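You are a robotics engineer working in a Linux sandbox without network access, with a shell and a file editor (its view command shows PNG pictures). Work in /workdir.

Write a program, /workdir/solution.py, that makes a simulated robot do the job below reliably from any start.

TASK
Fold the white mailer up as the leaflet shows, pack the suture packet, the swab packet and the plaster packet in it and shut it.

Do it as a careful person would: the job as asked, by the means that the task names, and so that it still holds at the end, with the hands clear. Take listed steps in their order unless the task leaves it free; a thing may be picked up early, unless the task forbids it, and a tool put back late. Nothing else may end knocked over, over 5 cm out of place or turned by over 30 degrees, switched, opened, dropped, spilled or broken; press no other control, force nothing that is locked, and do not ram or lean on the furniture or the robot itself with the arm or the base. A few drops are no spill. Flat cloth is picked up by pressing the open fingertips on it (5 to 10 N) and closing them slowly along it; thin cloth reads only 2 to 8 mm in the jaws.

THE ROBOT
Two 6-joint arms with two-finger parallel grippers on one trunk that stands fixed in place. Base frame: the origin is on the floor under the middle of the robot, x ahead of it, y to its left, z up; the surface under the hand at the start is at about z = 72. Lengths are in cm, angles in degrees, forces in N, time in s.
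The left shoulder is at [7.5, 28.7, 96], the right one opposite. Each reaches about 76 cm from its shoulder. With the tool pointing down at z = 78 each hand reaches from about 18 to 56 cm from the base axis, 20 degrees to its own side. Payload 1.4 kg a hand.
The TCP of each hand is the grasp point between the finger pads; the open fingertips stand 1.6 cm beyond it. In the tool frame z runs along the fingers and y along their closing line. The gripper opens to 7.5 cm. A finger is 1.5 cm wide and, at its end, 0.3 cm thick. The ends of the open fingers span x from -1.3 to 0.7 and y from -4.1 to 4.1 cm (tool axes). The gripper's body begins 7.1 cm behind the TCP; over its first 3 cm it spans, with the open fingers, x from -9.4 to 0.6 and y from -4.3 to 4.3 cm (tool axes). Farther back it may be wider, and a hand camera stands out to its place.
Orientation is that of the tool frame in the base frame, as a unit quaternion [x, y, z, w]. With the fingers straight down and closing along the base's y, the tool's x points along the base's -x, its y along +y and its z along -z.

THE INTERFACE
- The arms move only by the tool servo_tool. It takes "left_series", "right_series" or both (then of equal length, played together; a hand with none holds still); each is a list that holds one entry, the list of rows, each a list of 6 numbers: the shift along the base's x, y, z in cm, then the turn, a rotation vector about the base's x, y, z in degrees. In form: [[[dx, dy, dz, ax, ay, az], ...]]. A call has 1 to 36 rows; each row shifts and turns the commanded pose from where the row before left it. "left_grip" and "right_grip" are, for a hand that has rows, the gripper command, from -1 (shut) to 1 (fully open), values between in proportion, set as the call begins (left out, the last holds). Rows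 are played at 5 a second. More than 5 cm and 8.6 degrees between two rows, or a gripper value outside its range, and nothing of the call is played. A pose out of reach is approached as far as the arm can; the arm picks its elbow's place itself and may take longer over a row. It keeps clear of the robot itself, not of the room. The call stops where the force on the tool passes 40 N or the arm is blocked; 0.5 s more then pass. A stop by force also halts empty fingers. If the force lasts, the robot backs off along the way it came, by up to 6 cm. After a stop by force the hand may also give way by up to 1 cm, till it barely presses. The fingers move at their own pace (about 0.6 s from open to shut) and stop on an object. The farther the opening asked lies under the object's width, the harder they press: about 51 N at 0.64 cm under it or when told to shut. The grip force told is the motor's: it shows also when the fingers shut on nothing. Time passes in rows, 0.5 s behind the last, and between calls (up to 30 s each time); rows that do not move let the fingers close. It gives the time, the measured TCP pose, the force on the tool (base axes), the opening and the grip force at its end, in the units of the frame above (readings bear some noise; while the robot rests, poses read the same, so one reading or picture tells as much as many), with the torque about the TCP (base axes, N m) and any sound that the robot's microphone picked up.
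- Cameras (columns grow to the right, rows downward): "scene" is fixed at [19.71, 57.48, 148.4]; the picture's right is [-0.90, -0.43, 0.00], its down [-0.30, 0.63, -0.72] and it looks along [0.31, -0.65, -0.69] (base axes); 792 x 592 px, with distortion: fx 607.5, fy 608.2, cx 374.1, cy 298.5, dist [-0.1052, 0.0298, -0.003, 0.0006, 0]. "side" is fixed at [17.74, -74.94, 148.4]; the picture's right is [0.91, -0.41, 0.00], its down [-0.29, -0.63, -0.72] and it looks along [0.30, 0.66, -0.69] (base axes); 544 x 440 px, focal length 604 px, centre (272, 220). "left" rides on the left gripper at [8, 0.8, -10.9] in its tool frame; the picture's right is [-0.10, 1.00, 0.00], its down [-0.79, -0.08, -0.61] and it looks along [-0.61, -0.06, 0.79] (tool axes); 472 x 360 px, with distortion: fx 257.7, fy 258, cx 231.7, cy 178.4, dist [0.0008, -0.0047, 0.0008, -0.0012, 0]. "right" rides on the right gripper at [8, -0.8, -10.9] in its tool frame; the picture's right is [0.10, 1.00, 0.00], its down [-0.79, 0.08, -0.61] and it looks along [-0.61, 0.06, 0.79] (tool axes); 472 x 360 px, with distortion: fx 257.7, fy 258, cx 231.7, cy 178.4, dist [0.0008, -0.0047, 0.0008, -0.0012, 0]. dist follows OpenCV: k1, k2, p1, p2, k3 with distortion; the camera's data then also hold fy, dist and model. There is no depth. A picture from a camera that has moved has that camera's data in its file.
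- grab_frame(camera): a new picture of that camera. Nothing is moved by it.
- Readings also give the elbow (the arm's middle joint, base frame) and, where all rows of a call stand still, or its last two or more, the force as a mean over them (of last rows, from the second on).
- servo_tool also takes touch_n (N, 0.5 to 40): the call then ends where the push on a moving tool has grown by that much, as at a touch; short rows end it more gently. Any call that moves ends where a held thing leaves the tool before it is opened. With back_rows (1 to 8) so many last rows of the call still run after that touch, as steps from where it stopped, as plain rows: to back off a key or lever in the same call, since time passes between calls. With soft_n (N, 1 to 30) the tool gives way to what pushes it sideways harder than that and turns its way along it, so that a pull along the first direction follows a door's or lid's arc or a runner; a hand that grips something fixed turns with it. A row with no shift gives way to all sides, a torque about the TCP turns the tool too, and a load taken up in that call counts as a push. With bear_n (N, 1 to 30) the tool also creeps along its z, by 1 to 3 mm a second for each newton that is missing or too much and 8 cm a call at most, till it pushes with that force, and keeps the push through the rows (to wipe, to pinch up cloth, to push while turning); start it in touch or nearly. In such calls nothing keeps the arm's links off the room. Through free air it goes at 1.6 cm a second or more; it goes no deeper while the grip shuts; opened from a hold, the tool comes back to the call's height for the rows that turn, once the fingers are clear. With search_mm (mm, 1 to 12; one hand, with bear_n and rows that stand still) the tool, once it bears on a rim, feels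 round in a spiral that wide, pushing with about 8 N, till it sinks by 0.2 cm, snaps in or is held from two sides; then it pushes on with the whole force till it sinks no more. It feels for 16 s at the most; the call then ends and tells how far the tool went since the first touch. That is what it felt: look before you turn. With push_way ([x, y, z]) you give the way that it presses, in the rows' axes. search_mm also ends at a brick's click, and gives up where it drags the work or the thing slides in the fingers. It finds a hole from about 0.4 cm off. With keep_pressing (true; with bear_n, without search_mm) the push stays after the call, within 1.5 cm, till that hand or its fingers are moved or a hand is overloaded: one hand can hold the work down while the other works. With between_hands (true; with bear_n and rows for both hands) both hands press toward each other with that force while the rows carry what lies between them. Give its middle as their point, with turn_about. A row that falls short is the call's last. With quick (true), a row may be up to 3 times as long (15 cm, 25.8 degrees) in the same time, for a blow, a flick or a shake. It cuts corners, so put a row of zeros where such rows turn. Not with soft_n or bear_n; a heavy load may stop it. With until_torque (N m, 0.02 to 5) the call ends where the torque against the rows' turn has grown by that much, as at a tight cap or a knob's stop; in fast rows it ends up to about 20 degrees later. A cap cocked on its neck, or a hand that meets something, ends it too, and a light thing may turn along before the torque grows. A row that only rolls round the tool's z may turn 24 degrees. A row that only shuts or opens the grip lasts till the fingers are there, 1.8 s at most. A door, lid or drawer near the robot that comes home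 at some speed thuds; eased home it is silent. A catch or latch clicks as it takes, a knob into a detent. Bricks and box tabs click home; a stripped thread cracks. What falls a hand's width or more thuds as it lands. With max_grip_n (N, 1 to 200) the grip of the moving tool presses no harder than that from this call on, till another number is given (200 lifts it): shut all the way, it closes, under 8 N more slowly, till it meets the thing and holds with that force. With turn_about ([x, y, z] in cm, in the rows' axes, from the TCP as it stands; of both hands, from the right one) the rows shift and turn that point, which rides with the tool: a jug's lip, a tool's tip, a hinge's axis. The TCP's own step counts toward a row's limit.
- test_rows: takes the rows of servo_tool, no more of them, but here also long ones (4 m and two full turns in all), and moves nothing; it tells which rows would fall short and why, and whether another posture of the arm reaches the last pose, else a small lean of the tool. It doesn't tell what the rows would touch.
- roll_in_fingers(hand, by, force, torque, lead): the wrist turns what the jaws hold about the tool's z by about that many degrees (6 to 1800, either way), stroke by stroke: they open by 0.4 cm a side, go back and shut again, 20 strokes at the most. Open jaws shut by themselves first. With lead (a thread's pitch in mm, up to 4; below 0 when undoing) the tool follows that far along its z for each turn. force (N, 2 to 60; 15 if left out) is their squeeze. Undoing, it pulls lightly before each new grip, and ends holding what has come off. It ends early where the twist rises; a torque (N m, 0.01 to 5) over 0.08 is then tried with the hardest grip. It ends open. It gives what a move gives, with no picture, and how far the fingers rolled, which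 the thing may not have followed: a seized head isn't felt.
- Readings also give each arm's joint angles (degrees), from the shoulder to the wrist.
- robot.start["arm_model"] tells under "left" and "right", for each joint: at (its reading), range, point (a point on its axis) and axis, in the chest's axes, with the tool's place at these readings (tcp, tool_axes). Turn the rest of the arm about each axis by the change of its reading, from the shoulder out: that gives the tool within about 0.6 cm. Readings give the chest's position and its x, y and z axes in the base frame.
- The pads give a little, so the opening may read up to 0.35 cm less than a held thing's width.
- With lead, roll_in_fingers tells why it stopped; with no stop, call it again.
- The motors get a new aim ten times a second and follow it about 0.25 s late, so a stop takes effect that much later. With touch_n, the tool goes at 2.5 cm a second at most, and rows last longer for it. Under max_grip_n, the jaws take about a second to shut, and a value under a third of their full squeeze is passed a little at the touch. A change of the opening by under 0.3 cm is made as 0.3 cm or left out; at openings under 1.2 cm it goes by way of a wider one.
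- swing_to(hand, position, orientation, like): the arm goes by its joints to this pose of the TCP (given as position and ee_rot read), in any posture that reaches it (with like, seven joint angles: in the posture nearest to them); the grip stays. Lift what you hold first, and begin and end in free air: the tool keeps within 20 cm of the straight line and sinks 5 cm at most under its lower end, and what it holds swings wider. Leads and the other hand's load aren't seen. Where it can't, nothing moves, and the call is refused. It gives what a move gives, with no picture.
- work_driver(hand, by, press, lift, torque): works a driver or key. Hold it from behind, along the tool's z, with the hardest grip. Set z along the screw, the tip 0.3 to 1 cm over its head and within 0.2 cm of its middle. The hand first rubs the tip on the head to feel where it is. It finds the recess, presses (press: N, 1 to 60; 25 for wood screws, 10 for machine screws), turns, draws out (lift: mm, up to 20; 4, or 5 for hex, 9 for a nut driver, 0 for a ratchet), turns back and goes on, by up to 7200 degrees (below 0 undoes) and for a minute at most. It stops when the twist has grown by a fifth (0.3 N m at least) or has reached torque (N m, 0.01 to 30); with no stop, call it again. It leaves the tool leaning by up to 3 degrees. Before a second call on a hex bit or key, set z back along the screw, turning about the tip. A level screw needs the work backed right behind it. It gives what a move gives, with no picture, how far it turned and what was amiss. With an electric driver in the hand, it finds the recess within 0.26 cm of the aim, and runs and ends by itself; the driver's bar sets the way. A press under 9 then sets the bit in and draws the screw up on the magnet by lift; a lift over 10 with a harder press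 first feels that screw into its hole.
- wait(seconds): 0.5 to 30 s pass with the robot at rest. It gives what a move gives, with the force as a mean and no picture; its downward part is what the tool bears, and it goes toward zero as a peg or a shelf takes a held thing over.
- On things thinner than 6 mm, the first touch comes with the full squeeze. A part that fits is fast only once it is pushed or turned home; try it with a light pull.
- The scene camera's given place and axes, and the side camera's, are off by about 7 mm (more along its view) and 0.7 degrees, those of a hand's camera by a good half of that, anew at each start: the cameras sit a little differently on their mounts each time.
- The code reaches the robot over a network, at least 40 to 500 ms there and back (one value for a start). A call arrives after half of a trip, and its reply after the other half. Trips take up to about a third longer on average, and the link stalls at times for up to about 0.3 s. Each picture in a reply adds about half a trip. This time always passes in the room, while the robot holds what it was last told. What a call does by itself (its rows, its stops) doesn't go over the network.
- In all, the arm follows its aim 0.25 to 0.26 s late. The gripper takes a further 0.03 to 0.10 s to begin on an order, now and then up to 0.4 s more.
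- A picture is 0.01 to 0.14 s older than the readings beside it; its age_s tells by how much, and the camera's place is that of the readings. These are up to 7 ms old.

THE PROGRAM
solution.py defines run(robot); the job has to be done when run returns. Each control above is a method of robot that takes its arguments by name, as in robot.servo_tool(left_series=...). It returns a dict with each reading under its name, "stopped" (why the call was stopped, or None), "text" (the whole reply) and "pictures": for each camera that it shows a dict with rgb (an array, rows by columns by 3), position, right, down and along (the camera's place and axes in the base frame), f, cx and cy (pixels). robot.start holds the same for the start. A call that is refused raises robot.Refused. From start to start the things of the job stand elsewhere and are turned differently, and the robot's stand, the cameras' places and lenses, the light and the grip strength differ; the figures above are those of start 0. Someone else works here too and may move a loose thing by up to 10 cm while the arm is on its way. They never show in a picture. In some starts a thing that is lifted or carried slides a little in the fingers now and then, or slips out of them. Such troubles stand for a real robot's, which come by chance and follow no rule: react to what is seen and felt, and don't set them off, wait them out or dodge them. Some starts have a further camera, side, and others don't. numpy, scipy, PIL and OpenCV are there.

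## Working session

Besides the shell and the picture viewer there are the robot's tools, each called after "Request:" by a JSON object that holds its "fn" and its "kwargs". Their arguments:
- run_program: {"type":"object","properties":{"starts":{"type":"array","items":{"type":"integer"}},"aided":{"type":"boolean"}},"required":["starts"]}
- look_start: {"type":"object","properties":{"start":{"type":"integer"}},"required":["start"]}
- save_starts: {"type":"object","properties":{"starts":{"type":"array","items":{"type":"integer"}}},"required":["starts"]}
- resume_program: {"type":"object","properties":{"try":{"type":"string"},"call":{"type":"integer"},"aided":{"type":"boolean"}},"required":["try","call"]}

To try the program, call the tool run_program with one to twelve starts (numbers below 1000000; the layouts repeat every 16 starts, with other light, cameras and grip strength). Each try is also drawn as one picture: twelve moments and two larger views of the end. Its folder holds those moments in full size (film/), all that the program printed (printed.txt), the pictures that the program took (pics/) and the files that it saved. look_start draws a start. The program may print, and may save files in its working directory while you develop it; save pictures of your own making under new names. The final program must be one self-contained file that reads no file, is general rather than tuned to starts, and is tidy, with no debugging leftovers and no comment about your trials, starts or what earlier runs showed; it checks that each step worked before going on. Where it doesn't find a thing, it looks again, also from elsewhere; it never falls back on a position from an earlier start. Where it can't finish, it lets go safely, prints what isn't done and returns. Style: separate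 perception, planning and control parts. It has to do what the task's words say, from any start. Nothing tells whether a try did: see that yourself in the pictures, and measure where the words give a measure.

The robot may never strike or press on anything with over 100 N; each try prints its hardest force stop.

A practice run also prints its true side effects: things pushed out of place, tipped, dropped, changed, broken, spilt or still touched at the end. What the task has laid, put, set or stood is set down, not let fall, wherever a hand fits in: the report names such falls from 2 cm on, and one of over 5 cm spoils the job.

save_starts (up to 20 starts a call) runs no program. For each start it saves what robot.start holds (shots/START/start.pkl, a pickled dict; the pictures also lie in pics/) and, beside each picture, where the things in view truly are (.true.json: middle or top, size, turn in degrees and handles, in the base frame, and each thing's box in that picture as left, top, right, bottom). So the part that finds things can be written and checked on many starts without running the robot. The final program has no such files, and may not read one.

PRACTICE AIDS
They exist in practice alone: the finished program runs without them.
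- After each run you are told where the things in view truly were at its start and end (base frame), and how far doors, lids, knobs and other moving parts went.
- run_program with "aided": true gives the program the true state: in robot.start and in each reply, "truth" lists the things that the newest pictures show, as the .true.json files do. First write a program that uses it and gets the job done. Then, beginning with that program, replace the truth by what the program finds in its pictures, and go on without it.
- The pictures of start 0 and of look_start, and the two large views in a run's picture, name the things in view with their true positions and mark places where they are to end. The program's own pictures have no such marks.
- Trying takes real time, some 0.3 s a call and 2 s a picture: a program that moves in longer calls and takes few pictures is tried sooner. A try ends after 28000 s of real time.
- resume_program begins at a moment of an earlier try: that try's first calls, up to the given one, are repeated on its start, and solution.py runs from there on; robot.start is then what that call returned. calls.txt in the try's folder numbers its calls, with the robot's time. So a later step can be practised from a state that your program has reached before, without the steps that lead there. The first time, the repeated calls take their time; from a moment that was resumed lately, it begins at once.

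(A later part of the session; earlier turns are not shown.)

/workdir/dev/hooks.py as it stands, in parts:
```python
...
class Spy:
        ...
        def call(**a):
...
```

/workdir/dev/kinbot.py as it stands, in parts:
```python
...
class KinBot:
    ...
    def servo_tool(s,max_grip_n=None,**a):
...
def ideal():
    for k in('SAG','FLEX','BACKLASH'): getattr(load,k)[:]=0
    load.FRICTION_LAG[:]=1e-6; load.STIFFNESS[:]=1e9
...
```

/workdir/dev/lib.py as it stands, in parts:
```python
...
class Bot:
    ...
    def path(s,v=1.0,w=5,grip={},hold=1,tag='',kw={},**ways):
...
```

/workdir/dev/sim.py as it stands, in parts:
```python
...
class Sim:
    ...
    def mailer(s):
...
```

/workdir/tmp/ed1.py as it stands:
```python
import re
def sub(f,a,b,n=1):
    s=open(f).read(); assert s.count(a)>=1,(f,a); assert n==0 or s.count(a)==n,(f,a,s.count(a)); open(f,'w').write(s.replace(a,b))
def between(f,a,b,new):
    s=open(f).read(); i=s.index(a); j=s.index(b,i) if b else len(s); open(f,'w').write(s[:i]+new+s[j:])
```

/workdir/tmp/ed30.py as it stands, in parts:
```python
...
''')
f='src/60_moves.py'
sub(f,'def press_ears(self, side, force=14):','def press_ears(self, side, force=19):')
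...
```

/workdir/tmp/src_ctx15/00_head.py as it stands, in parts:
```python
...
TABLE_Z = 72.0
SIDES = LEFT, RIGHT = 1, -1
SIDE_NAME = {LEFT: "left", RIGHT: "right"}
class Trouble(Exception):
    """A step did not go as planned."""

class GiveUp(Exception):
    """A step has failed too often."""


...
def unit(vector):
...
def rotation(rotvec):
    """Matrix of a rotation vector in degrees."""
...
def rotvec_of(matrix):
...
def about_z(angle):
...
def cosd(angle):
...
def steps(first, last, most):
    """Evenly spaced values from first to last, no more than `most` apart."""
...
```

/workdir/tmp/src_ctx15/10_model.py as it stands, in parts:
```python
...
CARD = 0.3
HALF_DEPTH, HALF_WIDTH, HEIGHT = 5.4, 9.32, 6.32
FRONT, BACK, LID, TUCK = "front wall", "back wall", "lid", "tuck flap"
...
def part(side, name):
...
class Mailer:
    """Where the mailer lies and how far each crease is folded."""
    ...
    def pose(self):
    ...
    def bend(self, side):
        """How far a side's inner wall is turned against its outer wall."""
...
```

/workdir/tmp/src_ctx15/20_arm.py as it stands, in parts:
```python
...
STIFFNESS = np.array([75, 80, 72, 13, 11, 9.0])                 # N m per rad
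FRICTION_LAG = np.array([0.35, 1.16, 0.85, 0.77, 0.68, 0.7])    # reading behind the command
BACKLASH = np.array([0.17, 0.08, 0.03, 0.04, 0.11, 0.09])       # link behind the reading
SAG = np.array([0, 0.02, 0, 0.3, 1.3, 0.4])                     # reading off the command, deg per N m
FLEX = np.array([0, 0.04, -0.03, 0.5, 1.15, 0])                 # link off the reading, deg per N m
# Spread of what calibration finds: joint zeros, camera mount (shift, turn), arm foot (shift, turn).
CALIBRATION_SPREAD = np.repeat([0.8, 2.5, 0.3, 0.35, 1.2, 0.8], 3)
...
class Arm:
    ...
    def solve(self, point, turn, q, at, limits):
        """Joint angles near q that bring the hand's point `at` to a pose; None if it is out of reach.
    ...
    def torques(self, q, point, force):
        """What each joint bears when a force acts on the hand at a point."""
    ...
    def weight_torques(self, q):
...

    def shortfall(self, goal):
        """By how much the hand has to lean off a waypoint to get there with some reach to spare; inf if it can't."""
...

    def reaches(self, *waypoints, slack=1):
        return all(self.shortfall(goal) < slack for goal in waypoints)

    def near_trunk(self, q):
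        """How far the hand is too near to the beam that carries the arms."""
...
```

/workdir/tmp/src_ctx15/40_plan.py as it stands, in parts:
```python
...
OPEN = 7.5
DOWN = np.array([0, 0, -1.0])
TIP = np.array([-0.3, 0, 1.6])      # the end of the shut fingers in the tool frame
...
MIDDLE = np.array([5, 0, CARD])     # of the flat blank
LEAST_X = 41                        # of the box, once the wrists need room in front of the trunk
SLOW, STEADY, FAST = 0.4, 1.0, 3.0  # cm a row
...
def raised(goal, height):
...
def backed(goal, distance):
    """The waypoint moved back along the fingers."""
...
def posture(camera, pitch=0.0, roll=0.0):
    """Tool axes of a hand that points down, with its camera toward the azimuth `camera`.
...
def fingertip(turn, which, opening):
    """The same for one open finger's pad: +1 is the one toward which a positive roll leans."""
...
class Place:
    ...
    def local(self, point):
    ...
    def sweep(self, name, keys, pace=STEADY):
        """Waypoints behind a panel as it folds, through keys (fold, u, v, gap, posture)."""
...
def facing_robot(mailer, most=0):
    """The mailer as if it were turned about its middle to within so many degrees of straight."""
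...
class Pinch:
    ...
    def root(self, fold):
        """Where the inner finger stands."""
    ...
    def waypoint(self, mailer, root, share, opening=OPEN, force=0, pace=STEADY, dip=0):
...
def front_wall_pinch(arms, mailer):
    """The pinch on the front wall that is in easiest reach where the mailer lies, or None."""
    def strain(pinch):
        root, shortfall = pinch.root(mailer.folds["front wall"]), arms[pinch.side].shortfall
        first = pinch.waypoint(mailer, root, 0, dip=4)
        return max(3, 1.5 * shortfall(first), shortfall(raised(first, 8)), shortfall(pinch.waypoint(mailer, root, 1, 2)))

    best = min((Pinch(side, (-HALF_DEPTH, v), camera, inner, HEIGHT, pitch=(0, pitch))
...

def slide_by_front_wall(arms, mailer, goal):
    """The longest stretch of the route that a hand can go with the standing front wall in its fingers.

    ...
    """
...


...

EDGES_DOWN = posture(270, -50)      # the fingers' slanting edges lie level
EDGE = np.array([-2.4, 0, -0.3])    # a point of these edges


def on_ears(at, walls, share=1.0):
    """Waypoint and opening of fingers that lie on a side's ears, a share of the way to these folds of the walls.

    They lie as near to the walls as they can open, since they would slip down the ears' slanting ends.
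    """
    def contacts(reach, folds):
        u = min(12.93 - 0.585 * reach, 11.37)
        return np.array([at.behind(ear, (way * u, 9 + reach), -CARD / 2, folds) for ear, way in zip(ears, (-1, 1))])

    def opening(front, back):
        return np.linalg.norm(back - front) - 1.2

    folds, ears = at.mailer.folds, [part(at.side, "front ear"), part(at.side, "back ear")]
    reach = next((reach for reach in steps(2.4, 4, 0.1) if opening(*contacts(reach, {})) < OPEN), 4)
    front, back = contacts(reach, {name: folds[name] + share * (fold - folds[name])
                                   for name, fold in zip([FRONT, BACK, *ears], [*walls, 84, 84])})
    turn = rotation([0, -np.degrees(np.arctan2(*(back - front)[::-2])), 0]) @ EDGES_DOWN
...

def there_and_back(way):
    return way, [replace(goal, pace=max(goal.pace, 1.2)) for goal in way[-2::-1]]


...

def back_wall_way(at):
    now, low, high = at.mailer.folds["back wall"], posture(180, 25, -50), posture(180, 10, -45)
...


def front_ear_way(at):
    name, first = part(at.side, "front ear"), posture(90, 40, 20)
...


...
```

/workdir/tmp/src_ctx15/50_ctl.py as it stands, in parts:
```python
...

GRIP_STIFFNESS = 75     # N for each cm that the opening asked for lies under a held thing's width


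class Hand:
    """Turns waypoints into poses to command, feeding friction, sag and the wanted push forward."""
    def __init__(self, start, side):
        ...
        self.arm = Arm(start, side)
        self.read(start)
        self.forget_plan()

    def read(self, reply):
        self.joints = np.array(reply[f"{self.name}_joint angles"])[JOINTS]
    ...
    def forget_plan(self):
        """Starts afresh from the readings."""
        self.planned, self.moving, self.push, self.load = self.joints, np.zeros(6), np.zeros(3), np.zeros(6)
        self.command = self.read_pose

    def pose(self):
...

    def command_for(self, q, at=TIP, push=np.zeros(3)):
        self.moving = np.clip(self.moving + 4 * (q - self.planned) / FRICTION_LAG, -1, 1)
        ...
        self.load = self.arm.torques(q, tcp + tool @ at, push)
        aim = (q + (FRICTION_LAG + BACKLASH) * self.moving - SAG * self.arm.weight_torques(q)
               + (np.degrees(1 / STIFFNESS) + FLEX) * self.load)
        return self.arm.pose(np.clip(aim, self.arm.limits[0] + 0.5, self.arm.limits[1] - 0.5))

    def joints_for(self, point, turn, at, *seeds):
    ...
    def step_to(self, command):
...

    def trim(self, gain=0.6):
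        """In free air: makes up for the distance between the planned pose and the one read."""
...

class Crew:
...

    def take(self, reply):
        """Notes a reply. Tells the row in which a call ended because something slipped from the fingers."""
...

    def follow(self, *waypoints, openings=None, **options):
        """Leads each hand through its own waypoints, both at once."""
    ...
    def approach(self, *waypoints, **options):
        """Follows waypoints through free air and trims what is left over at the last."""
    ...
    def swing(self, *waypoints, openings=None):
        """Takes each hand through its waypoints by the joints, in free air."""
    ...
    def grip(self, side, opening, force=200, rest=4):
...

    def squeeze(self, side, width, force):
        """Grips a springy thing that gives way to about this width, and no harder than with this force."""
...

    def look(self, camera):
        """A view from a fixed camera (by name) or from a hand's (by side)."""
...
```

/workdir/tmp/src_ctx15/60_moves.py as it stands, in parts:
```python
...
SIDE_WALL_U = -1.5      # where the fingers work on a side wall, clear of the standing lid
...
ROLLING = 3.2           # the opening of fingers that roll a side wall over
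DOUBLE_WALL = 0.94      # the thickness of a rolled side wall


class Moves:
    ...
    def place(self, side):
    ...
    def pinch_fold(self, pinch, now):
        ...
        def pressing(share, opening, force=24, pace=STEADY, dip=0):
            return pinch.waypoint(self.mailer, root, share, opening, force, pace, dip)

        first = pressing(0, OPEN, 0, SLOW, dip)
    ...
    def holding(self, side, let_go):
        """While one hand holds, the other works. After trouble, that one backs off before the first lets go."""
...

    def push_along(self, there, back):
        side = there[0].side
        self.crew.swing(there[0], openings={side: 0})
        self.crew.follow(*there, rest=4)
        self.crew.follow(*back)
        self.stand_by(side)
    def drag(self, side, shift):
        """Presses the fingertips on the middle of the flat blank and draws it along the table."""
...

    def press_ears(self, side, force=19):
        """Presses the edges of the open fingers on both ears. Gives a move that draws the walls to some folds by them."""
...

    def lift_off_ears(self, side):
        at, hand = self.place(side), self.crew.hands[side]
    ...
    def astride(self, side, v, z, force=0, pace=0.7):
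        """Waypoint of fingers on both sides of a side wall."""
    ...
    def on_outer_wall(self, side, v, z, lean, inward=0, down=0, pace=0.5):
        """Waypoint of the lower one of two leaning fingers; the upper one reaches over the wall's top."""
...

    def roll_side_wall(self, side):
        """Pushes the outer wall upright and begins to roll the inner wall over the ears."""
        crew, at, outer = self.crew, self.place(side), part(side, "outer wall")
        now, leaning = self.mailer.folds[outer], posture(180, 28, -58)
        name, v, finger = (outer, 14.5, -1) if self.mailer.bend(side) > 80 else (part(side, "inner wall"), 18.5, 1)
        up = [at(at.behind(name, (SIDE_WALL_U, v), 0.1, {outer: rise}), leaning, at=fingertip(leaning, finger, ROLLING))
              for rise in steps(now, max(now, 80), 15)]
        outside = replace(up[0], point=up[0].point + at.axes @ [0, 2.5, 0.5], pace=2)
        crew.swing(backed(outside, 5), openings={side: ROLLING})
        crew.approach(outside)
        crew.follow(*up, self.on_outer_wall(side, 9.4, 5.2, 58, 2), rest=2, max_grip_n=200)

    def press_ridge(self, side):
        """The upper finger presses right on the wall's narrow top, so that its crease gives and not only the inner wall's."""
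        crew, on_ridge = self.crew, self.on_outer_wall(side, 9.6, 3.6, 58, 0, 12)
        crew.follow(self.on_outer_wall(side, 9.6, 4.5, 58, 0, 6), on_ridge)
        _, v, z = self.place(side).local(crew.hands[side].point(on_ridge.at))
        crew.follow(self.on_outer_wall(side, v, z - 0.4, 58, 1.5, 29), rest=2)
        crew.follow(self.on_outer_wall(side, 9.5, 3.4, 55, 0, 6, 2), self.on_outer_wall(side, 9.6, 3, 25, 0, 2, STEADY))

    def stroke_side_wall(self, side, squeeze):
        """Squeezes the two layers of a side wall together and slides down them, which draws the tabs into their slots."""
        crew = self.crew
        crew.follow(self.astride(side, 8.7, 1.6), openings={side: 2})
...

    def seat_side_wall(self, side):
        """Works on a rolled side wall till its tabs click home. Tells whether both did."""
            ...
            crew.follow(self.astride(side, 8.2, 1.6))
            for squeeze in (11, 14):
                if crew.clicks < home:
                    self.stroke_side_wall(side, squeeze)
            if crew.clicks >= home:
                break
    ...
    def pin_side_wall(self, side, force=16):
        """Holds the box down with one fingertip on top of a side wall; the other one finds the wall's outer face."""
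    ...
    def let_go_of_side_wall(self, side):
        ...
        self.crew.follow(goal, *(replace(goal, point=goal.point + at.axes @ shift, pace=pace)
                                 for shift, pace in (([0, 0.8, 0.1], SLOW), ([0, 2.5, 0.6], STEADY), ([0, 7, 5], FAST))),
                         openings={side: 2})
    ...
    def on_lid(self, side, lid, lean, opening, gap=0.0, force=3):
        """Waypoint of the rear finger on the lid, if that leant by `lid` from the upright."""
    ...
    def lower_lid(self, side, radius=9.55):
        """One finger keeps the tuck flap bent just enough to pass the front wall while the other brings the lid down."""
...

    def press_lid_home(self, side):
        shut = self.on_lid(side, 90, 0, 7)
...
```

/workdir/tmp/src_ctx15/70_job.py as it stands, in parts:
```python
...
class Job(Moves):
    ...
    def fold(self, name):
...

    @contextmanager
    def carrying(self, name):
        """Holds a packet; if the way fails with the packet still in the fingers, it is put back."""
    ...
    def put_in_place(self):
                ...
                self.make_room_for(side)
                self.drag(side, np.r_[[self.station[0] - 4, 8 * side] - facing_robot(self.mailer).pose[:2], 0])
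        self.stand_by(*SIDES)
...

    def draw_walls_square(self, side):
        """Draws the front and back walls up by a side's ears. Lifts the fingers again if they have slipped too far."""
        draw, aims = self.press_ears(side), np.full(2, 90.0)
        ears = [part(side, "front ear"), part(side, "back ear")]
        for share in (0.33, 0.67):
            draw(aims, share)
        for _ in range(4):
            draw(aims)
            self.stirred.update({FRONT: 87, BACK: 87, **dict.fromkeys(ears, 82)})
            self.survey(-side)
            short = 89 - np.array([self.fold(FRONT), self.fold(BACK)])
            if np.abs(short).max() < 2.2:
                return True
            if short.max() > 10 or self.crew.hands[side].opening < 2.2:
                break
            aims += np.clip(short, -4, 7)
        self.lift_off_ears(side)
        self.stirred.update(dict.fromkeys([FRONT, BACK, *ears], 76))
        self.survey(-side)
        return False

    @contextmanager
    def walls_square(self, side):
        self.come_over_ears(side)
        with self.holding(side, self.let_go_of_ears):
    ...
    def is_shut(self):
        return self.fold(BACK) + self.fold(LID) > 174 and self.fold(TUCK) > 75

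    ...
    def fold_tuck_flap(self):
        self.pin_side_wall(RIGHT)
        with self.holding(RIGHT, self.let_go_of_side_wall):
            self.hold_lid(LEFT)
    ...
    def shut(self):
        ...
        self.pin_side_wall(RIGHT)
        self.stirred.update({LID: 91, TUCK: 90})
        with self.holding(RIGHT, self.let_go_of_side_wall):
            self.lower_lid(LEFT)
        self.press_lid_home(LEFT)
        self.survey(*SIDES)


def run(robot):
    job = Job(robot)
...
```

```bash
cd /workdir && cat > tmp/ed20.py <<'E'
from ed1 import *
H,A,P,C,M,J=('src/'+n+'.py' for n in('00_head','20_arm','40_plan','50_ctl','60_moves','70_job'))
# ---- D
sub(H,'''class GiveUp(Exception):''','''class FellShort(Trouble):
    """An arm could not follow its command all the way."""


class GiveUp(Exception):''')
sub(C,'''        self.read(start)
        self.forget_plan()
''','''        self.read(start)
        self.forget_plan()
        self.command = self.read_pose
''')
sub(C,'''np.zeros(6), np.zeros(3), np.zeros(6)
        self.command = self.read_pose
''','''np.zeros(6), np.zeros(3), np.zeros(6)
''')
sub(C,'''    def command_for(self, q, at=TIP''','''    def eased(self, goal, most=10.5):
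        """The waypoint with no more push than keeps the command so near. One farther off passes for a blocked arm."""
        q = self.joints_for(goal.point, goal.turn, goal.at, self.planned, self.arm.home)
        give = COMPLIANCE * self.arm.torques(q, goal.point, goal.push)
        distance = np.linalg.norm(self.arm.pose(q + give)[0] - self.arm.pose(q)[0])
        return replace(goal, push=goal.push * most / max(distance, most))

    def command_for(self, q, at=TIP''')
sub(C,'''        aim = (q + (FRICTION_LAG + BACKLASH) * self.moving - SAG * self.arm.weight_torques(q)
               + (np.degrees(1 / STIFFNESS) + FLEX) * self.load)
''','''        aim = q + (FRICTION_LAG + BACKLASH) * self.moving - SAG * self.arm.weight_torques(q) + COMPLIANCE * self.load
''')
sub(A,'''# Spread of what calibration''','''COMPLIANCE = np.degrees(1 / STIFFNESS) + FLEX                   # link off the command, deg per N m of a push
# Spread of what calibration''')
sub(C,'''    def trim(self''','''    def take_back(self, steps_not_played):
        for step in steps_not_played[::-1]:
            self.command = self.command[0] - step[:3], rotation(-step[3:]) @ self.command[1]
        self.forget_plan()

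    def trim(self''')
between(C,'    def take(self, reply):','    def follow(self','''    def send(self, hands, rows, **options):
        """Plays one call. Tells the row in which it ended because something slipped from the fingers, if it did."""
        series = {f"{hand.name}_series": [rows[:, index].tolist()] for index, hand in enumerate(hands)}
        try:
            reply = self.robot.servo_tool(**series, **options)
        except self.robot.Refused as refusal:
            for index, hand in enumerate(hands):
                hand.take_back(rows[:, index])
            raise Trouble(str(refusal)) from refusal
        self.take(reply)
        if slipped := re.search(r"row (\\d+).*left the tool", reply["stopped"] or ""):
            return int(slipped[1])
        if reply["stopped"]:
            for hand in self.hands.values():
                hand.forget_plan()
                hand.command = hand.read_pose
            raise Trouble(reply["stopped"])
        if short := next((text for key, text in reply.items() if "out of reach" in key), None):
            last = max(map(int, re.findall(r"row (\\d+)", str(short))), default=len(rows))
            for index, hand in enumerate(hands):
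                hand.take_back(rows[last:, index])
            raise FellShort(f"a hand fell short in {short}")
        return None

    def take(self, reply):
        for hand in self.hands.values():
            hand.read(reply)
        self.clicks += str(reply.get("heard")).count("click")

    def play(self, commands, openings=None, rest=1, **options):
        """Plays commands ({side: poses}) together, with the grippers set to `openings` ({side: cm})."""
        openings = openings or {}
        hands = [self.hands[side] for side in {*commands, *openings}]
        own = [commands.get(hand.side) or [hand.command] for hand in hands]
        queue = [[poses[min(index, len(poses) - 1)] for poses in own] for index in range(max(map(len, own)) + rest)]
        for side, opening in openings.items():
            options[f"{SIDE_NAME[side]}_grip"] = float(np.clip(2 * opening / OPEN - 1, -1, 1))
        while queue:
            rows, taken = [], []
            while queue and len(rows) < 30:
                step = np.array([hand.step_to(pose) for hand, pose in zip(hands, queue[0])])
                parts = int((np.linalg.norm(step.reshape(-1, 2, 3), axis=2) / [4.9, 8.5]).max()) + 1
                rows += [step / parts] * parts
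                taken += [None] * (parts - 1) + [queue.pop(0)]
            if slipped_in := self.send(hands, np.array(rows), **options):
                queue[:0] = filter(None, taken[slipped_in - 1:])
                resting = {side: [hand.command] for side, hand in self.hands.items() if hand not in hands}
                for hand in self.hands.values():    # a stop takes both hands' commands back to where they are
                    hand.command = hand.read_pose
                if resting:
                    self.play(resting, rest=0)

''')
between(C,'    def squeeze(self','    def look(self','')
sub(C,'''GRIP_STIFFNESS = 75     # N for each cm that the opening asked for lies under a held thing's width


''','')
sub(P,'LEAST_X = 41 ','LEAST_X = 42 ')
# ---- E
between(A,'    def shortfall(self','    def reaches(','''    def shortfall(self, goal, spare=1.2):
        """By how much the hand has to lean off a waypoint to get there with some reach to spare; inf if it can't."""
        point = goal.point + spare * unit(goal.point - self.points[1])
        q = self.solve(point, goal.turn, self.home, goal.at, self.limits + [[4], [-4]])
        return np.inf if q is None or self.near_trunk(q) else np.linalg.norm(rotvec_of(goal.turn @ self.pose(q)[1].T))

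    def has_room_to_press(self, goal):
        """A hard push takes the command well beyond the hand, both outward and toward the trunk."""
        return np.isfinite(self.shortfall(goal, 4.5) + self.shortfall(replace(goal, point=goal.point - [2.5, 0, 0])))

''')
sub(P,'''        root, shortfall = pinch.root(mailer.folds["front wall"]), arms[pinch.side].shortfall
        first = pinch.waypoint(mailer, root, 0, dip=4)
        return max(3, 1.5 * shortfall(first), shortfall(raised(first, 8)), shortfall(pinch.waypoint(mailer, root, 1, 2)))
''','''        root, arm = pinch.root(mailer.folds[FRONT]), arms[pinch.side]
        first, last = pinch.waypoint(mailer, root, 0, dip=4), pinch.waypoint(mailer, root, 1, 2)
        if not arm.has_room_to_press(first):
            return np.inf
        return max(3, 1.5 * arm.shortfall(first), arm.shortfall(raised(first, 8)), arm.shortfall(last))
''')
sub(M,'''            return pinch.waypoint(self.mailer, root, share, opening, force, pace, dip)
''','''            return hand.eased(pinch.waypoint(self.mailer, root, share, opening, force, pace, dip))
''')
# ---- A
between(P,'EDGES_DOWN = posture','def there_and_back','''EDGES_DOWN = posture(270, -50)      # the fingers' slanting edges lie level
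EDGE = np.array([-2.4, 0, -0.3])    # a point of these edges
EAR_SPAN = 6.1                      # the opening of fingers that lie on both ears of a side


def on_front_ear(at, wall, ear):
    """Waypoint of the front finger on the front ear, at these folds, with the other finger a little higher.

    It lies near the wall, since it would slip down the ear's slanting end.
    """
    name = part(at.side, "front ear")
    point = at.behind(name, (-11.38, 11), -CARD / 2, {FRONT: wall, name: ear})
    return at(point, rotation([0, -8, 0]) @ EDGES_DOWN, SLOW, at=EDGE + [0, EAR_SPAN / 2, 0])


def on_both_ears(at, wall, opening):
    return at(at.local(on_front_ear(at, wall, 84).point) + [opening / 2, 0, 0], EDGES_DOWN, SLOW, at=EDGE)


''')
between(P,'def back_wall_way(at):','def front_ear_way','''def back_wall_upright_way(at, now):
    """This one only pushes the back wall upright, by the tuck flap that stands out from it."""
    low, high = posture(180, 25, -50), posture(180, 10, -45)
    up = at.sweep(BACK, [(now, 23.3, 16, 2.5, low), (now, 23.3, 6.3, 2.5, low), (now + 10, 23.3, 6.3, 1.2, low),
                         (max(now + 15, 91), 23.3, 6.3, 0.5, high)])
    return [at((10, 21, 16), low), *up], at.sweep(BACK, [(77, 23.3, 6.3, 1.2, high), (77, 23.3, 17, 1.2, high)], 1.5)


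def back_wall_way(at):
    up, away = back_wall_upright_way(at, at.mailer.folds[BACK])
    over = at.sweep(BACK, [(95, 23.3, 6.3, 0.6, posture(180, 10, -45)), (122, 21, 6.3, 0.4, posture(140, 0, -30)),
                           (128, 15, 4, 0.4, posture(100, 15, -15)), (132, 10.8, 2, 0.3, posture(90, 20, -10)),
                           (152, 10.8, 2, 0.1, posture(90, 20))])
    return [*up, *over, replace(over[-1], push=12 * DOWN)], [*over[::-1], *away]


''')
sub(M,'''    def push_along(self, there, back):
        side = there[0].side
        self.crew.swing(there[0], openings={side: 0})
        self.crew.follow(*there, rest=4)
''','''    def push_along(self, there, back, meanwhile=lambda: None):
        side = there[0].side
        self.crew.swing(there[0], openings={side: 0})
        self.crew.follow(*there, rest=4)
        meanwhile()
''')
between(M,'    def press_ears(self','    def lift_off_ears','''    def draw_front_wall(self, side, force=14):
        """Presses the edge of one finger on the front ear and draws the front wall upright by it.

        Gives a move that lays both fingers on the ears, or None if the finger has slipped off.
        """
        crew, at, hand, folds = self.crew, self.place(side), self.crew.hands[side], self.mailer.folds
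        first, *way = (on_front_ear(at, *now) for now in np.linspace((folds[FRONT], folds[part(side, "front ear")]), (88, 84), 4))
        crew.approach(replace(raised(first, 1.2), pace=STEADY), openings={side: EAR_SPAN}, max_grip_n=200)
        crew.follow(first, replace(first, push=force * DOWN))
        higher = np.clip(hand.point(first.at)[2] - first.point[2], -0.5, 0.5)
        crew.follow(*(replace(raised(goal, higher), push=force * DOWN) for goal in way))
        off = hand.point(first.at) - raised(way[-1], higher).point

        def hold_ears(wall, opening):
            goal = raised(on_both_ears(at, wall, opening), higher)
            crew.follow(replace(goal, push=19 * DOWN), openings={side: opening}, max_grip_n=15)

        return hold_ears if off[2] > -0.7 and abs(off @ at.axes[:, 0]) < 1.4 else None

''')
between(J,'    def draw_walls_square(self','    @contextmanager\n    def walls_square','''    def draw_walls_square(self, side):
        """Has a hand hold the front and back walls upright by its side's ears. Lifts it again if that fails."""
        ears, outer = [part(side, "front ear"), part(side, "back ear")], part(-side, "outer wall")
        if hold_ears := self.draw_front_wall(side):
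            wall, opening = 88, EAR_SPAN
            self.push_along(*back_wall_upright_way(self.place(-side), min(self.fold(BACK) - 5, 55)),
                            meanwhile=partial(hold_ears, wall, opening))
            for _ in range(4):
                self.stirred.update({FRONT: 87, BACK: 87, outer: self.fold(outer), **dict.fromkeys(ears, 82)})
                self.survey(-side)
                short = 89 - np.array([self.fold(FRONT), self.fold(BACK)])
                if short.max() < 2.2 and short.min() > -3.5:
                    return True
                if short.max() > 12 or opening < 4.5:
                    break
                short = np.clip(short, -4, 7)
                wall, opening = wall + short[0], opening - 0.107 * short.sum()
                hold_ears(wall, opening)
        self.lift_off_ears(side)
        self.stirred.update({FRONT: 74, BACK: 68, **dict.fromkeys(ears, 76)})
        self.survey(-side)
        return False

''')
# ---- B
between(M,'    def roll_side_wall(self','    def press_ridge','''    def roll_side_wall(self, side):
        """Pushes the outer wall upright and begins to roll the inner wall over the ears."""
        crew, at, leaning = self.crew, self.place(side), posture(180, 28, -58)
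        outer, inner = part(side, "outer wall"), part(side, "inner wall")

        def behind(name, v, rise, finger, opening):
            return at(at.behind(name, (SIDE_WALL_U, v), 0.1, {outer: rise}), leaning, at=fingertip(leaning, finger, opening))

        if self.mailer.bend(side) > 80:
            now = self.mailer.folds[outer]
            up = [behind(outer, 14.5, rise, -1, ROLLING) for rise in steps(now, max(now, 80), 15)]
            outside = replace(up[0], point=up[0].point + at.axes @ [0, 2.5, 0.5], pace=2)
            crew.swing(backed(outside, 5), openings={side: ROLLING})
            crew.approach(outside)
        else:
            up = [behind(inner, 18.5, rise, 1, ROLLING) for rise in (60, 75, 80)]
            outside = at((SIDE_WALL_U, 24.5, 3.3), leaning, 2)
            crew.swing(raised(outside, 8), openings={side: 0})
            crew.approach(outside)
            crew.follow(at((SIDE_WALL_U, 18.5, 1.4), leaning), *(behind(inner, 18.5, rise, 1, 0) for rise in (28, 45)))
        crew.follow(*up, self.on_outer_wall(side, 9.4, 5.2, 58, 2), openings={side: ROLLING}, rest=2, max_grip_n=200)

''')
# ---- C
between(M,'    def stroke_side_wall(self','    def seat_side_wall','''    def stroke_side_wall(self, side, opening, home):
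        """Squeezes the two layers of a side wall together and slides down them, which draws the tabs into their slots.

        So light a squeeze comes out differently each time, and is taken anew till the fingers can slide with it.
        """
        crew, hand = self.crew, self.crew.hands[side]
        crew.follow(self.astride(side, 8.7, 1.6), openings={side: 2})
        for _ in range(5):
            crew.follow(self.astride(side, 9, 1.6), openings={side: 1.5})
            crew.grip(side, opening)
            if crew.clicks >= home:
                return
            if 7 < hand.squeeze < 18:
                break
            opening -= 0.04 * (hand.squeeze <= 7)
        with suppress(FellShort):
            crew.follow(hand.eased(self.astride(side, 9, 1.3, 2 * hand.squeeze), 11.3), rest=3)
        crew.follow(self.astride(side, 9, hand.point()[2] - TABLE_Z, 5))

''')
sub(M,'''            for squeeze in (11, 14):
                if crew.clicks < home:
                    self.stroke_side_wall(side, squeeze)
''','''            for opening in (0.79, 0.76):
                if crew.clicks < home:
                    self.stroke_side_wall(side, opening, home)
''')
sub(M,'''DOUBLE_WALL = 0.94      # the thickness of a rolled side wall
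''','')
# ---- F
sub(M,'(([0, 0.8, 0.1], SLOW), ([0, 2.5, 0.6], STEADY), ([0, 7, 5], FAST))','(([0, 0.5, 0.9], SLOW), ([0, 2.5, 2.5], STEADY), ([0, 7, 5], FAST))')
# ---- G
sub(J,'self.fold(LID) > 174','self.fold(LID) > 176')
between(J,'''        self.pin_side_wall(RIGHT)
        self.stirred.update({LID: 91''','''        self.press_lid_home(LEFT)''','''        self.stirred.update({LID: 91, TUCK: 90})
        if self.fold(LID) < 55:
            self.pin_side_wall(RIGHT)
            with self.holding(RIGHT, self.let_go_of_side_wall):
                self.lower_lid(LEFT)
        else:
            self.come_over_lid(LEFT)
''')
E
PYTHONPATH=tmp python3 tmp/ed20.py && grep -n "" runs/053_start40/log.txt | tail -60 | cut -c1-170
```

```text
651:563 t1413 follow<push_along box 42.7 0.0 -2 T4 | lid=3 tuck=1 Rwing=172 | r [ 4.9  4.8 11.2] F[ 6 -2 -1] op0.0
652:564 t1420 follow<push_along box 42.7 0.0 -2 | lid=-0 Rwing=94 | r [ 5.6 17.8 11.9] F[-4  0  2] op0.0
653:565 t1422 follow<push_along box 42.7 0.0 -2 |  | r [ 1.5 20.6 13.9] F[-5  0  1] op0.0
654:566 t1427 swing<stand_by box 42.7 0.0 -2 |  | r [-0.5 22.7 21.2] F[ 0 -1  2] op7.5
655:567 t1428 follow<let_go_of_lid box 42.7 0.0 -2 |  | l [ 5.2  2.3 17.2] F[0 1 0] op0.2 g52
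656:568 t1430 grip<let_go_of_lid box 42.7 0.0 -2 |  | l [ 4.6  2.6 16.1] F[-5  2  0] op4.5
657:569 t1433 follow<let_go_of_lid box 42.7 0.0 -2 |  | l [ 5.  16.4 20.1] F[-4  1  0] op4.5
658:570 t1435 swing<let_go_of_lid box 42.7 0.0 -2 |  | l [-2.8 19.1 20.8] F[-3  2 -1] op4.5
659:571 t1437 swing<stand_by box 42.7 0.0 -2 |  | l [-0.8 23.4 20.7] F[-5  1 -1] op7.5
660:572 t0 look<survey box 42.7 0.0 -2 | 
661:573 t0 look<survey box 42.7 0.0 -2 | 
662:573 SEEN 2v 4.0s 0.75/705 d -0.04 0.19 0.5  
663:573 MARK folding the tuck flap
664:574 t1446 swing<pin_side_wall box 42.7 0.0 -2 |  | r [ 1.5 15.2 11. ] F[-1 -1 -2] op1.2
665:575 t1448 follow<approach box 42.7 0.0 -2 |  | r [1.  9.6 7.1] F[ 3 -2 -3] op1.2
666:576 t1451 follow<pin_side_wall box 42.8 0.1 -2 | Rtop=83 Rin=98 | r [0.9 8.3 6.8] F[  3  -5 -20] op1.3 g8
667:577 t1454 swing<hold_lid box 42.8 0.2 -2 |  | l [ 5.2 15.2 20.1] F[ 6 -2  2] op5.0
668:578 t1456 follow<approach box 42.8 0.2 -2 |  | l [ 5.2 11.5 20.3] F[ 7 -3  2] op5.0
669:579 t1458 follow<hold_lid box 42.8 0.2 -2 |  | l [ 5.3  2.2 18.4] F[ 2 -2  0] op5.0
670:580 t1461 grip<hold_lid box 42.8 0.2 -1 |  | l [ 5.5  2.  17.8] F[ 0 -2 -1] op0.2 g52
671:581 t1463 follow<hold_lid box 42.8 0.2 -1 |  | l [ 5.4  2.  17.8] F[ -2   2 -12] op0.2 g52
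672:582 t1470 follow<bend_tuck_flap box 42.9 0.2 -2 | back=85 lid=-18 tuck=110 | l [ 8.3  2.1 15.9] F[ 1 -1  1] op0.2 g52
673:583 t1472 follow<bend_tuck_flap box 42.9 0.2 -2 | back=88 lid=-7 tuck=65 | l [ 6.1  2.2 17.3] F[1 0 0] op0.2 g52
674:584 t1475 follow<bend_tuck_flap box 42.9 0.2 -2 | back=91 lid=35 tuck=38 | l [-2.4  2.2 15. ] F[-1 -2 -6] op0.2 g52
675:585 t1477 follow<let_go_of_lid box 42.9 0.2 -2 | lid=13 tuck=58 | l [ 1.4  2.3 16.7] F[ 1 -1  0] op0.2 g52
676:586 t1479 grip<let_go_of_lid box 42.9 0.2 -2 |  | l [ 1.4  2.  16.8] F[0 0 3] op4.5
677:587 t1482 follow<let_go_of_lid box 42.9 0.2 -2 |  | l [-1.4 16.  17.4] F[-1  2  2] op4.5
678:588 t1488 swing<let_go_of_lid box 42.9 0.2 -2 |  | l [-2.3 18.8 20.7] F[ 5 -1  2] op4.5
679:589 t1490 swing<stand_by box 42.9 0.2 -2 |  | l [-0.5 23.1 20.8] F[-4 -1 -1] op7.5
680:590 t1493 follow<let_go_of_side_wall box 42.7 -6.9 -1 | Rin=95 | r [ 1.3  9.  11.1] F[1 2 3] op2.0 g5
681:591 t1497 swing<stand_by box 43.1 -5.8 -2 | lid=10 | r [-0.3 17.  21.1] F[1 0 2] op7.5
682:592 t0 look<survey box 43.1 -5.8 -2 | 
683:593 t0 look<survey box 43.1 -5.8 -2 | 
684:593 SEEN 2v 43.0s 0.87/649 d -0.06 0.26 0.6 Lwing93+4  
685:594 t1531 swing<pin_side_wall box 43.1 -5.8 -2 |  | r [ 1.4 14.9 11.1] F[ 1  1 -2] op1.2
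686:595 t1534 follow<approach box 43.1 -5.8 -2 |  | r [0.9 9.6 7.1] F[ 1 -2 -2] op1.2
687:596 t1536 follow<pin_side_wall box 43.2 -5.7 -1 | Rtop=86 | r [0.5 8.4 6.8] F[  0  -1 -17] op1.4 g8
688:597 t1539 swing<lower_lid box 43.2 -5.7 -1 | Rtop=88 Rin=92 | l [ 2.2  9.9 21.1] F[ 7 -4  4] op5.7
689:598 t1542 follow<approach box 43.2 -5.7 -1 |  | l [-0.7 -1.1 20.7] F[ 2 -3  0] op5.7
690:599 t1547 follow<lower_lid box 43.2 -5.7 -1 | lid=23 tuck=98 | l [-1.7 -1.2 14.5] F[ 3  0 -4] op5.8 g1
691:600 t1549 follow<lower_lid box 43.2 -5.7 -1 | lid=29 tuck=108 | l [-2.  -1.3 13.3] F[ 2  0 -4] op5.4
692:601 t1550 follow<lower_lid box 43.2 -5.7 -1 | lid=40 tuck=116 | l [-3.5 -0.9 10.7] F[-2  3 -3] op5.0 g1
693:602 t1552 follow<lower_lid box 43.2 -5.7 -1 | tuck=123 | l [-3.2 -0.9 10.2] F[-3  4 -4] op4.5 g2
694:603 t1554 follow<lower_lid box 43.2 -5.7 -1 | lid=48 tuck=129 | l [-3.2 -1.   9.2] F[-3  2 -3] op4.3 g2
695:604 t1555 follow<lower_lid box 43.2 -5.7 -1 | lid=53 | l [-3.6 -1.   8.4] F[-2  3 -5] op4.3 g3
696:605 t1556 follow<lower_lid box 43.2 -5.7 -1 | lid=60 | l [-3.8 -1.   7.8] F[ 1  0 -8] op4.3 g3
697:606 t1558 follow<lower_lid box 43.2 -5.7 -1 |  | l [-3.9 -1.   7.7] F[ 1  1 -7] op4.3 g3
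698:607 t1559 follow<lower_lid box 43.2 -5.7 -1 | lid=68 tuck=112 | l [ 0.3 -1.1  8.3] F[-2  3 -4] op5.4 g3
699:608 t1561 follow<lower_lid box 43.2 -5.7 -1 | lid=80 tuck=98 Lwing=89 | l [ 0.3 -1.1  7.2] F[ 3 -4 -3] op7.0
700:609 t1564 follow<let_go_of_side_wall box 43.1 -5.7 -2 |  | r [ 1.7 15.9 11.8] F[0 1 2] op1.9
701:610 t1568 swing<stand_by box 43.1 -5.7 -2 |  | r [ 0.5 22.8 21.1] F[1 0 1] op7.5
702:611 t1571 follow<press_lid_home box 43.1 -5.7 -2 | lid=83 | l [ 0.3 -1.1  6.9] F[ -1   1 -18] op7.0
703:612 t1574 follow<press_lid_home box 43.1 -5.7 -2 | tuck=94 | l [ 0.1 -1.4 16.9] F[ 6 -5  1] op7.0
704:613 t1577 swing<stand_by box 43.1 -5.7 -2 |  | l [-0.2 23.3 20.7] F[-5  0 -1] op7.5
705:614 t0 look<survey box 43.1 -5.7 -2 | 
706:615 t0 look<survey box 43.1 -5.7 -2 | 
707:615 SEEN 2v 2.4s 0.86/538 d -0.06 0.29 0.5 Lwing88+8  
708:615 MARK end
709:616 t1585 swing<<module> box 43.1 -5.7 -2 |  | l [-14.4  38.   23.9] F[-4  0 -1] op7.5 | r [-12.   27.9  24.2] F[-3 -2 -1] op7.5
710:617 t0 look<<module> box 43.1 -5.7 -2 | 
```

```bash
cd /workdir && cat > tmp/ed21.py <<'E'
from ed1 import *
H,A,P,C,M,J=('src/'+n+'.py' for n in('00_head','20_arm','40_plan','50_ctl','60_moves','70_job'))
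sub(M,'''    def press_lid_home(self''','''    def come_onto_lid(self, side):
        goal = self.on_lid(side, self.mailer.folds[BACK] + self.mailer.folds[LID] - 90, 0, 7, force=0)
        self.crew.swing(raised(goal, 8), openings={side: 7})
        self.crew.follow(goal)

    def press_lid_home(self''')
sub(J,'self.come_over_lid(LEFT)','self.come_onto_lid(LEFT)')
E
PYTHONPATH=tmp python3 tmp/ed21.py; cat dev/load.py; cat > tmp/p3.py <<'E'
import sys; sys.path.insert(0,'/workdir/dev')
from kinbot import *
import time
ideal()
bot=KinBot(3); arms={s:Arm(bot.st,s) for s in SIDES}
L=[(44,-10,-6),(39,-19,7),(34,12,12),(35,6,-2),(51,-15,184),(41,8,23),(45,-14,-63),(38,-6,-20),(42,-15,16),(39,10,-5),(39,-7,1),(44,-12,2),(49,-18,106),(36,-4,-19),(36,1,125),(34,7,0)]
def d(p): return '-' if p is None else f'{p.side},{p.crease[1]},{p.camera},{p.pitch[1]}'
for i,l in enumerate(L):
    t=time.time(); print(i,l,*[d(front_wall_pinch(arms,Mailer(l[0]+dx,l[1],l[2]))) for dx in(-1,0,1,2)],round(time.time()-t,1),flush=True)
E
cd tmp && python3 p3.py
```

```text
"""exec the src parts into one namespace for offline tests"""
import glob,sys
sys.path.insert(0,'/workdir/dev')
for _f in sorted(glob.glob('/workdir/src/[0-9]*.py')): exec(compile(open(_f).read(),_f,'exec'),globals())
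np.set_printoptions(precision=2,suppress=True,linewidth=200)
def overlay(view,mailer,span=3,k=2):
    im=cv2.resize(view.rgb[:,:,::-1],None,fx=k,fy=k,interpolation=cv2.INTER_CUBIC); o=Outline(view,mailer); off,f=o.match(span)
    for p,a,b in zip(o.pixels,off,f): cv2.circle(im,tuple(np.int32(((p+.5)*k-.5)*16)),20,(0,200,0) if b and abs(a)<1.3 else (0,0,255),-1,16,4)
    return im
0 (44, -10, -6) -1,5.5,90,30 -1,5.5,90,30 -1,5.5,90,30 -1,5.5,90,30 4.7
1 (39, -19, 7) -1,-5.5,90,30 -1,-5.5,90,30 -1,-5.5,90,30 -1,-5.5,90,30 5.7
2 (34, 12, 12) - - 1,-5.5,90,20 1,-5.5,90,20 2.4
3 (35, 6, -2) - - 1,5.5,90,20 1,5.5,90,20 3.0
4 (51, -15, 184) - - - - 6.8
5 (41, 8, 23) 1,5.5,90,20 1,5.5,90,20 1,5.5,90,20 1,5.5,90,20 4.0
6 (45, -14, -63) -1,5.5,90,20 -1,5.5,90,20 -1,5.5,90,20 -1,5.5,90,20 7.1
7 (38, -6, -20) -1,-5.5,90,20 -1,5.5,90,20 -1,5.5,90,20 -1,5.5,90,20 3.0
8 (42, -15, 16) 1,5.5,90,30 1,5.5,90,30 1,5.5,90,30 1,5.5,90,30 5.7
9 (39, 10, -5) 1,5.5,90,30 -1,5.5,90,30 -1,5.5,90,30 -1,5.5,90,30 4.5
10 (39, -7, 1) -1,5.5,90,20 1,5.5,90,30 1,5.5,90,30 1,5.5,90,30 5.5
11 (44, -12, 2) -1,-5.5,90,30 -1,-5.5,90,30 - - 5.0
12 (49, -18, 106) -1,-5.5,270,20 -1,-5.5,270,20 -1,-5.5,270,20 -1,-5.5,270,20 6.4
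13 (36, -4, -19) -1,-5.5,90,20 -1,-5.5,90,20 -1,-5.5,90,20 -1,5.5,90,20 2.9
14 (36, 1, 125) 1,5.5,270,20 1,5.5,270,20 1,5.5,90,20 1,5.5,270,20 8.3
15 (34, 7, 0) - - - 1,5.5,90,20 3.7
```

```bash
cd /workdir/tmp && cat > p4.py <<'E'
import sys; sys.path.insert(0,'/workdir/dev')
from kinbot import *
ideal()
bot=KinBot(3); arms={s:Arm(bot.st,s) for s in SIDES}
for yaw in eval(sys.argv[1]):
    print('yaw',yaw,'crease y -6 -12 -18')
    for cx in (31,33,36,39,42,45,48,51):
        o=about_z(yaw)@[5.4,0,0]
        print(cx,*['#' if front_wall_pinch(arms,Mailer(cx+o[0],cy+o[1],yaw)) else '.' for cy in(-6,-12,-18)],end=' | ',flush=True)
    print()
E
python3 p4.py "0,23,-23,-63" > o1 & python3 p4.py "63,110,-110,184" > o2; wait; cat o1 o2
```

```text
yaw 0 crease y -6 -12 -18
31 # # # | 33 # # # | 36 # # # | 39 # # # | 42 . . . | 45 . . . | 48 . . . | 51 . . . | 
yaw 23 crease y -6 -12 -18
31 # # # | 33 # # # | 36 # # # | 39 # # . | 42 # # . | 45 # # . | 48 # . . | 51 . . . | 
yaw -23 crease y -6 -12 -18
31 # # # | 33 # # # | 36 # # # | 39 # # # | 42 # # # | 45 # # # | 48 # # . | 51 . . . | 
yaw -63 crease y -6 -12 -18
31 # # # | 33 # # # | 36 # # # | 39 # # # | 42 # # # | 45 # # # | 48 # # # | 51 # # # | 
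yaw 63 crease y -6 -12 -18
31 # # # | 33 # # # | 36 . # # | 39 # # # | 42 # # # | 45 # # # | 48 . . # | 51 . . # | 
yaw 110 crease y -6 -12 -18
31 # # # | 33 # # # | 36 # # # | 39 # # # | 42 # # # | 45 # # # | 48 # # # | 51 # # # | 
yaw -110 crease y -6 -12 -18
31 # # # | 33 # # # | 36 # # # | 39 # # # | 42 # # # | 45 # # # | 48 # # # | 51 # # # | 
yaw 184 crease y -6 -12 -18
31 # # # | 33 # # # | 36 # # # | 39 # # # | 42 # # # | 45 # # # | 48 # # # | 51 # # # | 
```

```bash
cd /workdir && cat > tmp/ed22.py <<'E'
from ed1 import *
H,A,P,C,M,J=('src/'+n+'.py' for n in('00_head','20_arm','40_plan','50_ctl','60_moves','70_job'))
sub(P,'''def slide_by_front_wall(''','''def shift_into_reach(blank, station):
    """How far the flat blank has to go for its front wall to be pinched up; a hand then leans toward the lid."""
    x, y, _ = blank.origin - HALF_DEPTH * about_z(blank.yaw)[:, 0]
    return np.array([max(32.5, station[0] - 5) + 7 * (1 - cosd(blank.yaw)) - x, np.clip(y, -12, 12) - y, 0])


def slide_by_front_wall(''')
sub(J,'''self.drag(side, np.r_[[self.station[0] - 4, 8 * side] - facing_robot(self.mailer).pose[:2], 0])''','''self.drag(side, shift_into_reach(self.mailer, self.station))''')
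E
PYTHONPATH=tmp python3 tmp/ed22.py; cd tmp; (python3 r3.py 3 11 w > o1 2>&1 &  python3 r3.py 15 4 2 > o2 2>&1; wait); cat o1 o2
```

```text
locking a side wall: the walls don't come square
locking a side wall: the walls don't come square
locking a side wall: the walls don't come square
locking a side wall: the walls don't come square
locking a side wall: the walls don't come square
locking a side wall: the walls don't come square
3 t981 x42 drag1 pin1,5.5,90,20 slide1>0 slide1>0 FAIL locking a side wall {('pinch_fold', 'lplate', 'beam'): 0.0} box 9 ()
moving the swab packet aside: there is no free spot for the swab packet
moving the swab packet aside: there is no free spot for the swab packet
moving the swab packet aside: there is no free spot for the swab packet
moving the swab packet aside: there is no free spot for the swab packet
11 t186 x42 p13 sut->54,34 p13 p13 p13 p13 FAIL moving the swab packet aside {} box 9 ()
15 t377 x41 p13 pla->56,-27 drag1 pin1,5.5,90,20 slide1>0 p13 p13 p13 {('pinch_fold', 'lplate', 'beam'): 0.0} box 0.8 ('fa3', 'lid')
lay: the left hand can't reach [49.  0. 76.]
4 t415 x41 p13 sut->59,34 p13 swa->62,26 drag-1 pin-1,-5.5,90,20 slide1>0 p13 p25 p13 {} box 0.7 ('fa3', 'lid')
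2 t378 x41 p13 pla->60,-26 drag1 pin1,5.5,90,20 slide1>0 p13 p13 p13 {('pinch_fold', 'lfb3', 'beam'): 1.9, ('pinch_fold', 'lplate', 'beam'): 0.0} box 0.8 ('fa3', 'lid')
```

```bash
cd /workdir && sed -i "s/for k in('SAG','FLEX','BACKLASH')/for k in('SAG','FLEX','BACKLASH','COMPLIANCE')/" dev/kinbot.py && cd tmp; (python3 r3.py 3 w > o1 2>&1 &  python3 r3.py 11 4 > o2 2>&1; wait); cat o1 o2; grep -n "MARK\|TROUBLE\|BEAR" ../runs/053_start43/log.txt | head -20 | cut -c1-200
```

```text
3 t1805 x42 drag1 pin1,5.5,90,20 slide1>0 slide1>0 p13 p13 p13 FAIL shutting the lid {('lock_side_wall', 'fb2', 'fb2'): 1.3, ('lock_side_wall', 'fb2', 'fb3'): 1.3, ('lock_side_wall', 'fb2', 'fa3'): 1.4, ('lock_side_wall', 'fb2', 'fa2'): 1.4} box 9 ()
moving the swab packet aside: there is no free spot for the swab packet
moving the swab packet aside: there is no free spot for the swab packet
moving the swab packet aside: there is no free spot for the swab packet
moving the swab packet aside: there is no free spot for the swab packet
11 t191 x42 p13 sut->54,34 p13 p13 p13 p13 FAIL moving the swab packet aside {} box 3 (None, None)
lay: the left hand can't reach [49.  0. 76.]
4 t395 x41 p13 sut->59,34 p13 swa->62,26 drag-1 pin-1,-5.5,90,20 slide1>0 p13 p25 p13 {} box 0.7 ('fa3', 'lid')
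1:0 MARK finding the blank
57:54 BEARINGS off [-0.7 -0.3 -0.9] station [42.9  0.   0. ] ['scene', 'side'] sut 0.6 swa 0.9 pla 1.3
60:54 MARK creasing an inner wall
61:54 MARK laying the mailer straight
62:54 MARK moving the suture packet aside
74:65 MARK moving the swab packet aside
80:70 TROUBLE the swab packet is not in the fingers
89:77 MARK moving the swab packet aside
107:93 MARK laying the mailer straight
123:107 MARK laying the mailer straight
135:117 MARK laying the mailer straight
160:140 MARK laying the mailer straight
184:161 MARK creasing an inner wall
197:172 MARK raising the front wall
211:184 MARK raising the back wall
242:211 MARK folding the ears in
267:232 MARK folding the ears in
292:253 MARK locking a side wall
293:253 MARK raising a side wall
379:330 MARK locking a side wall
```

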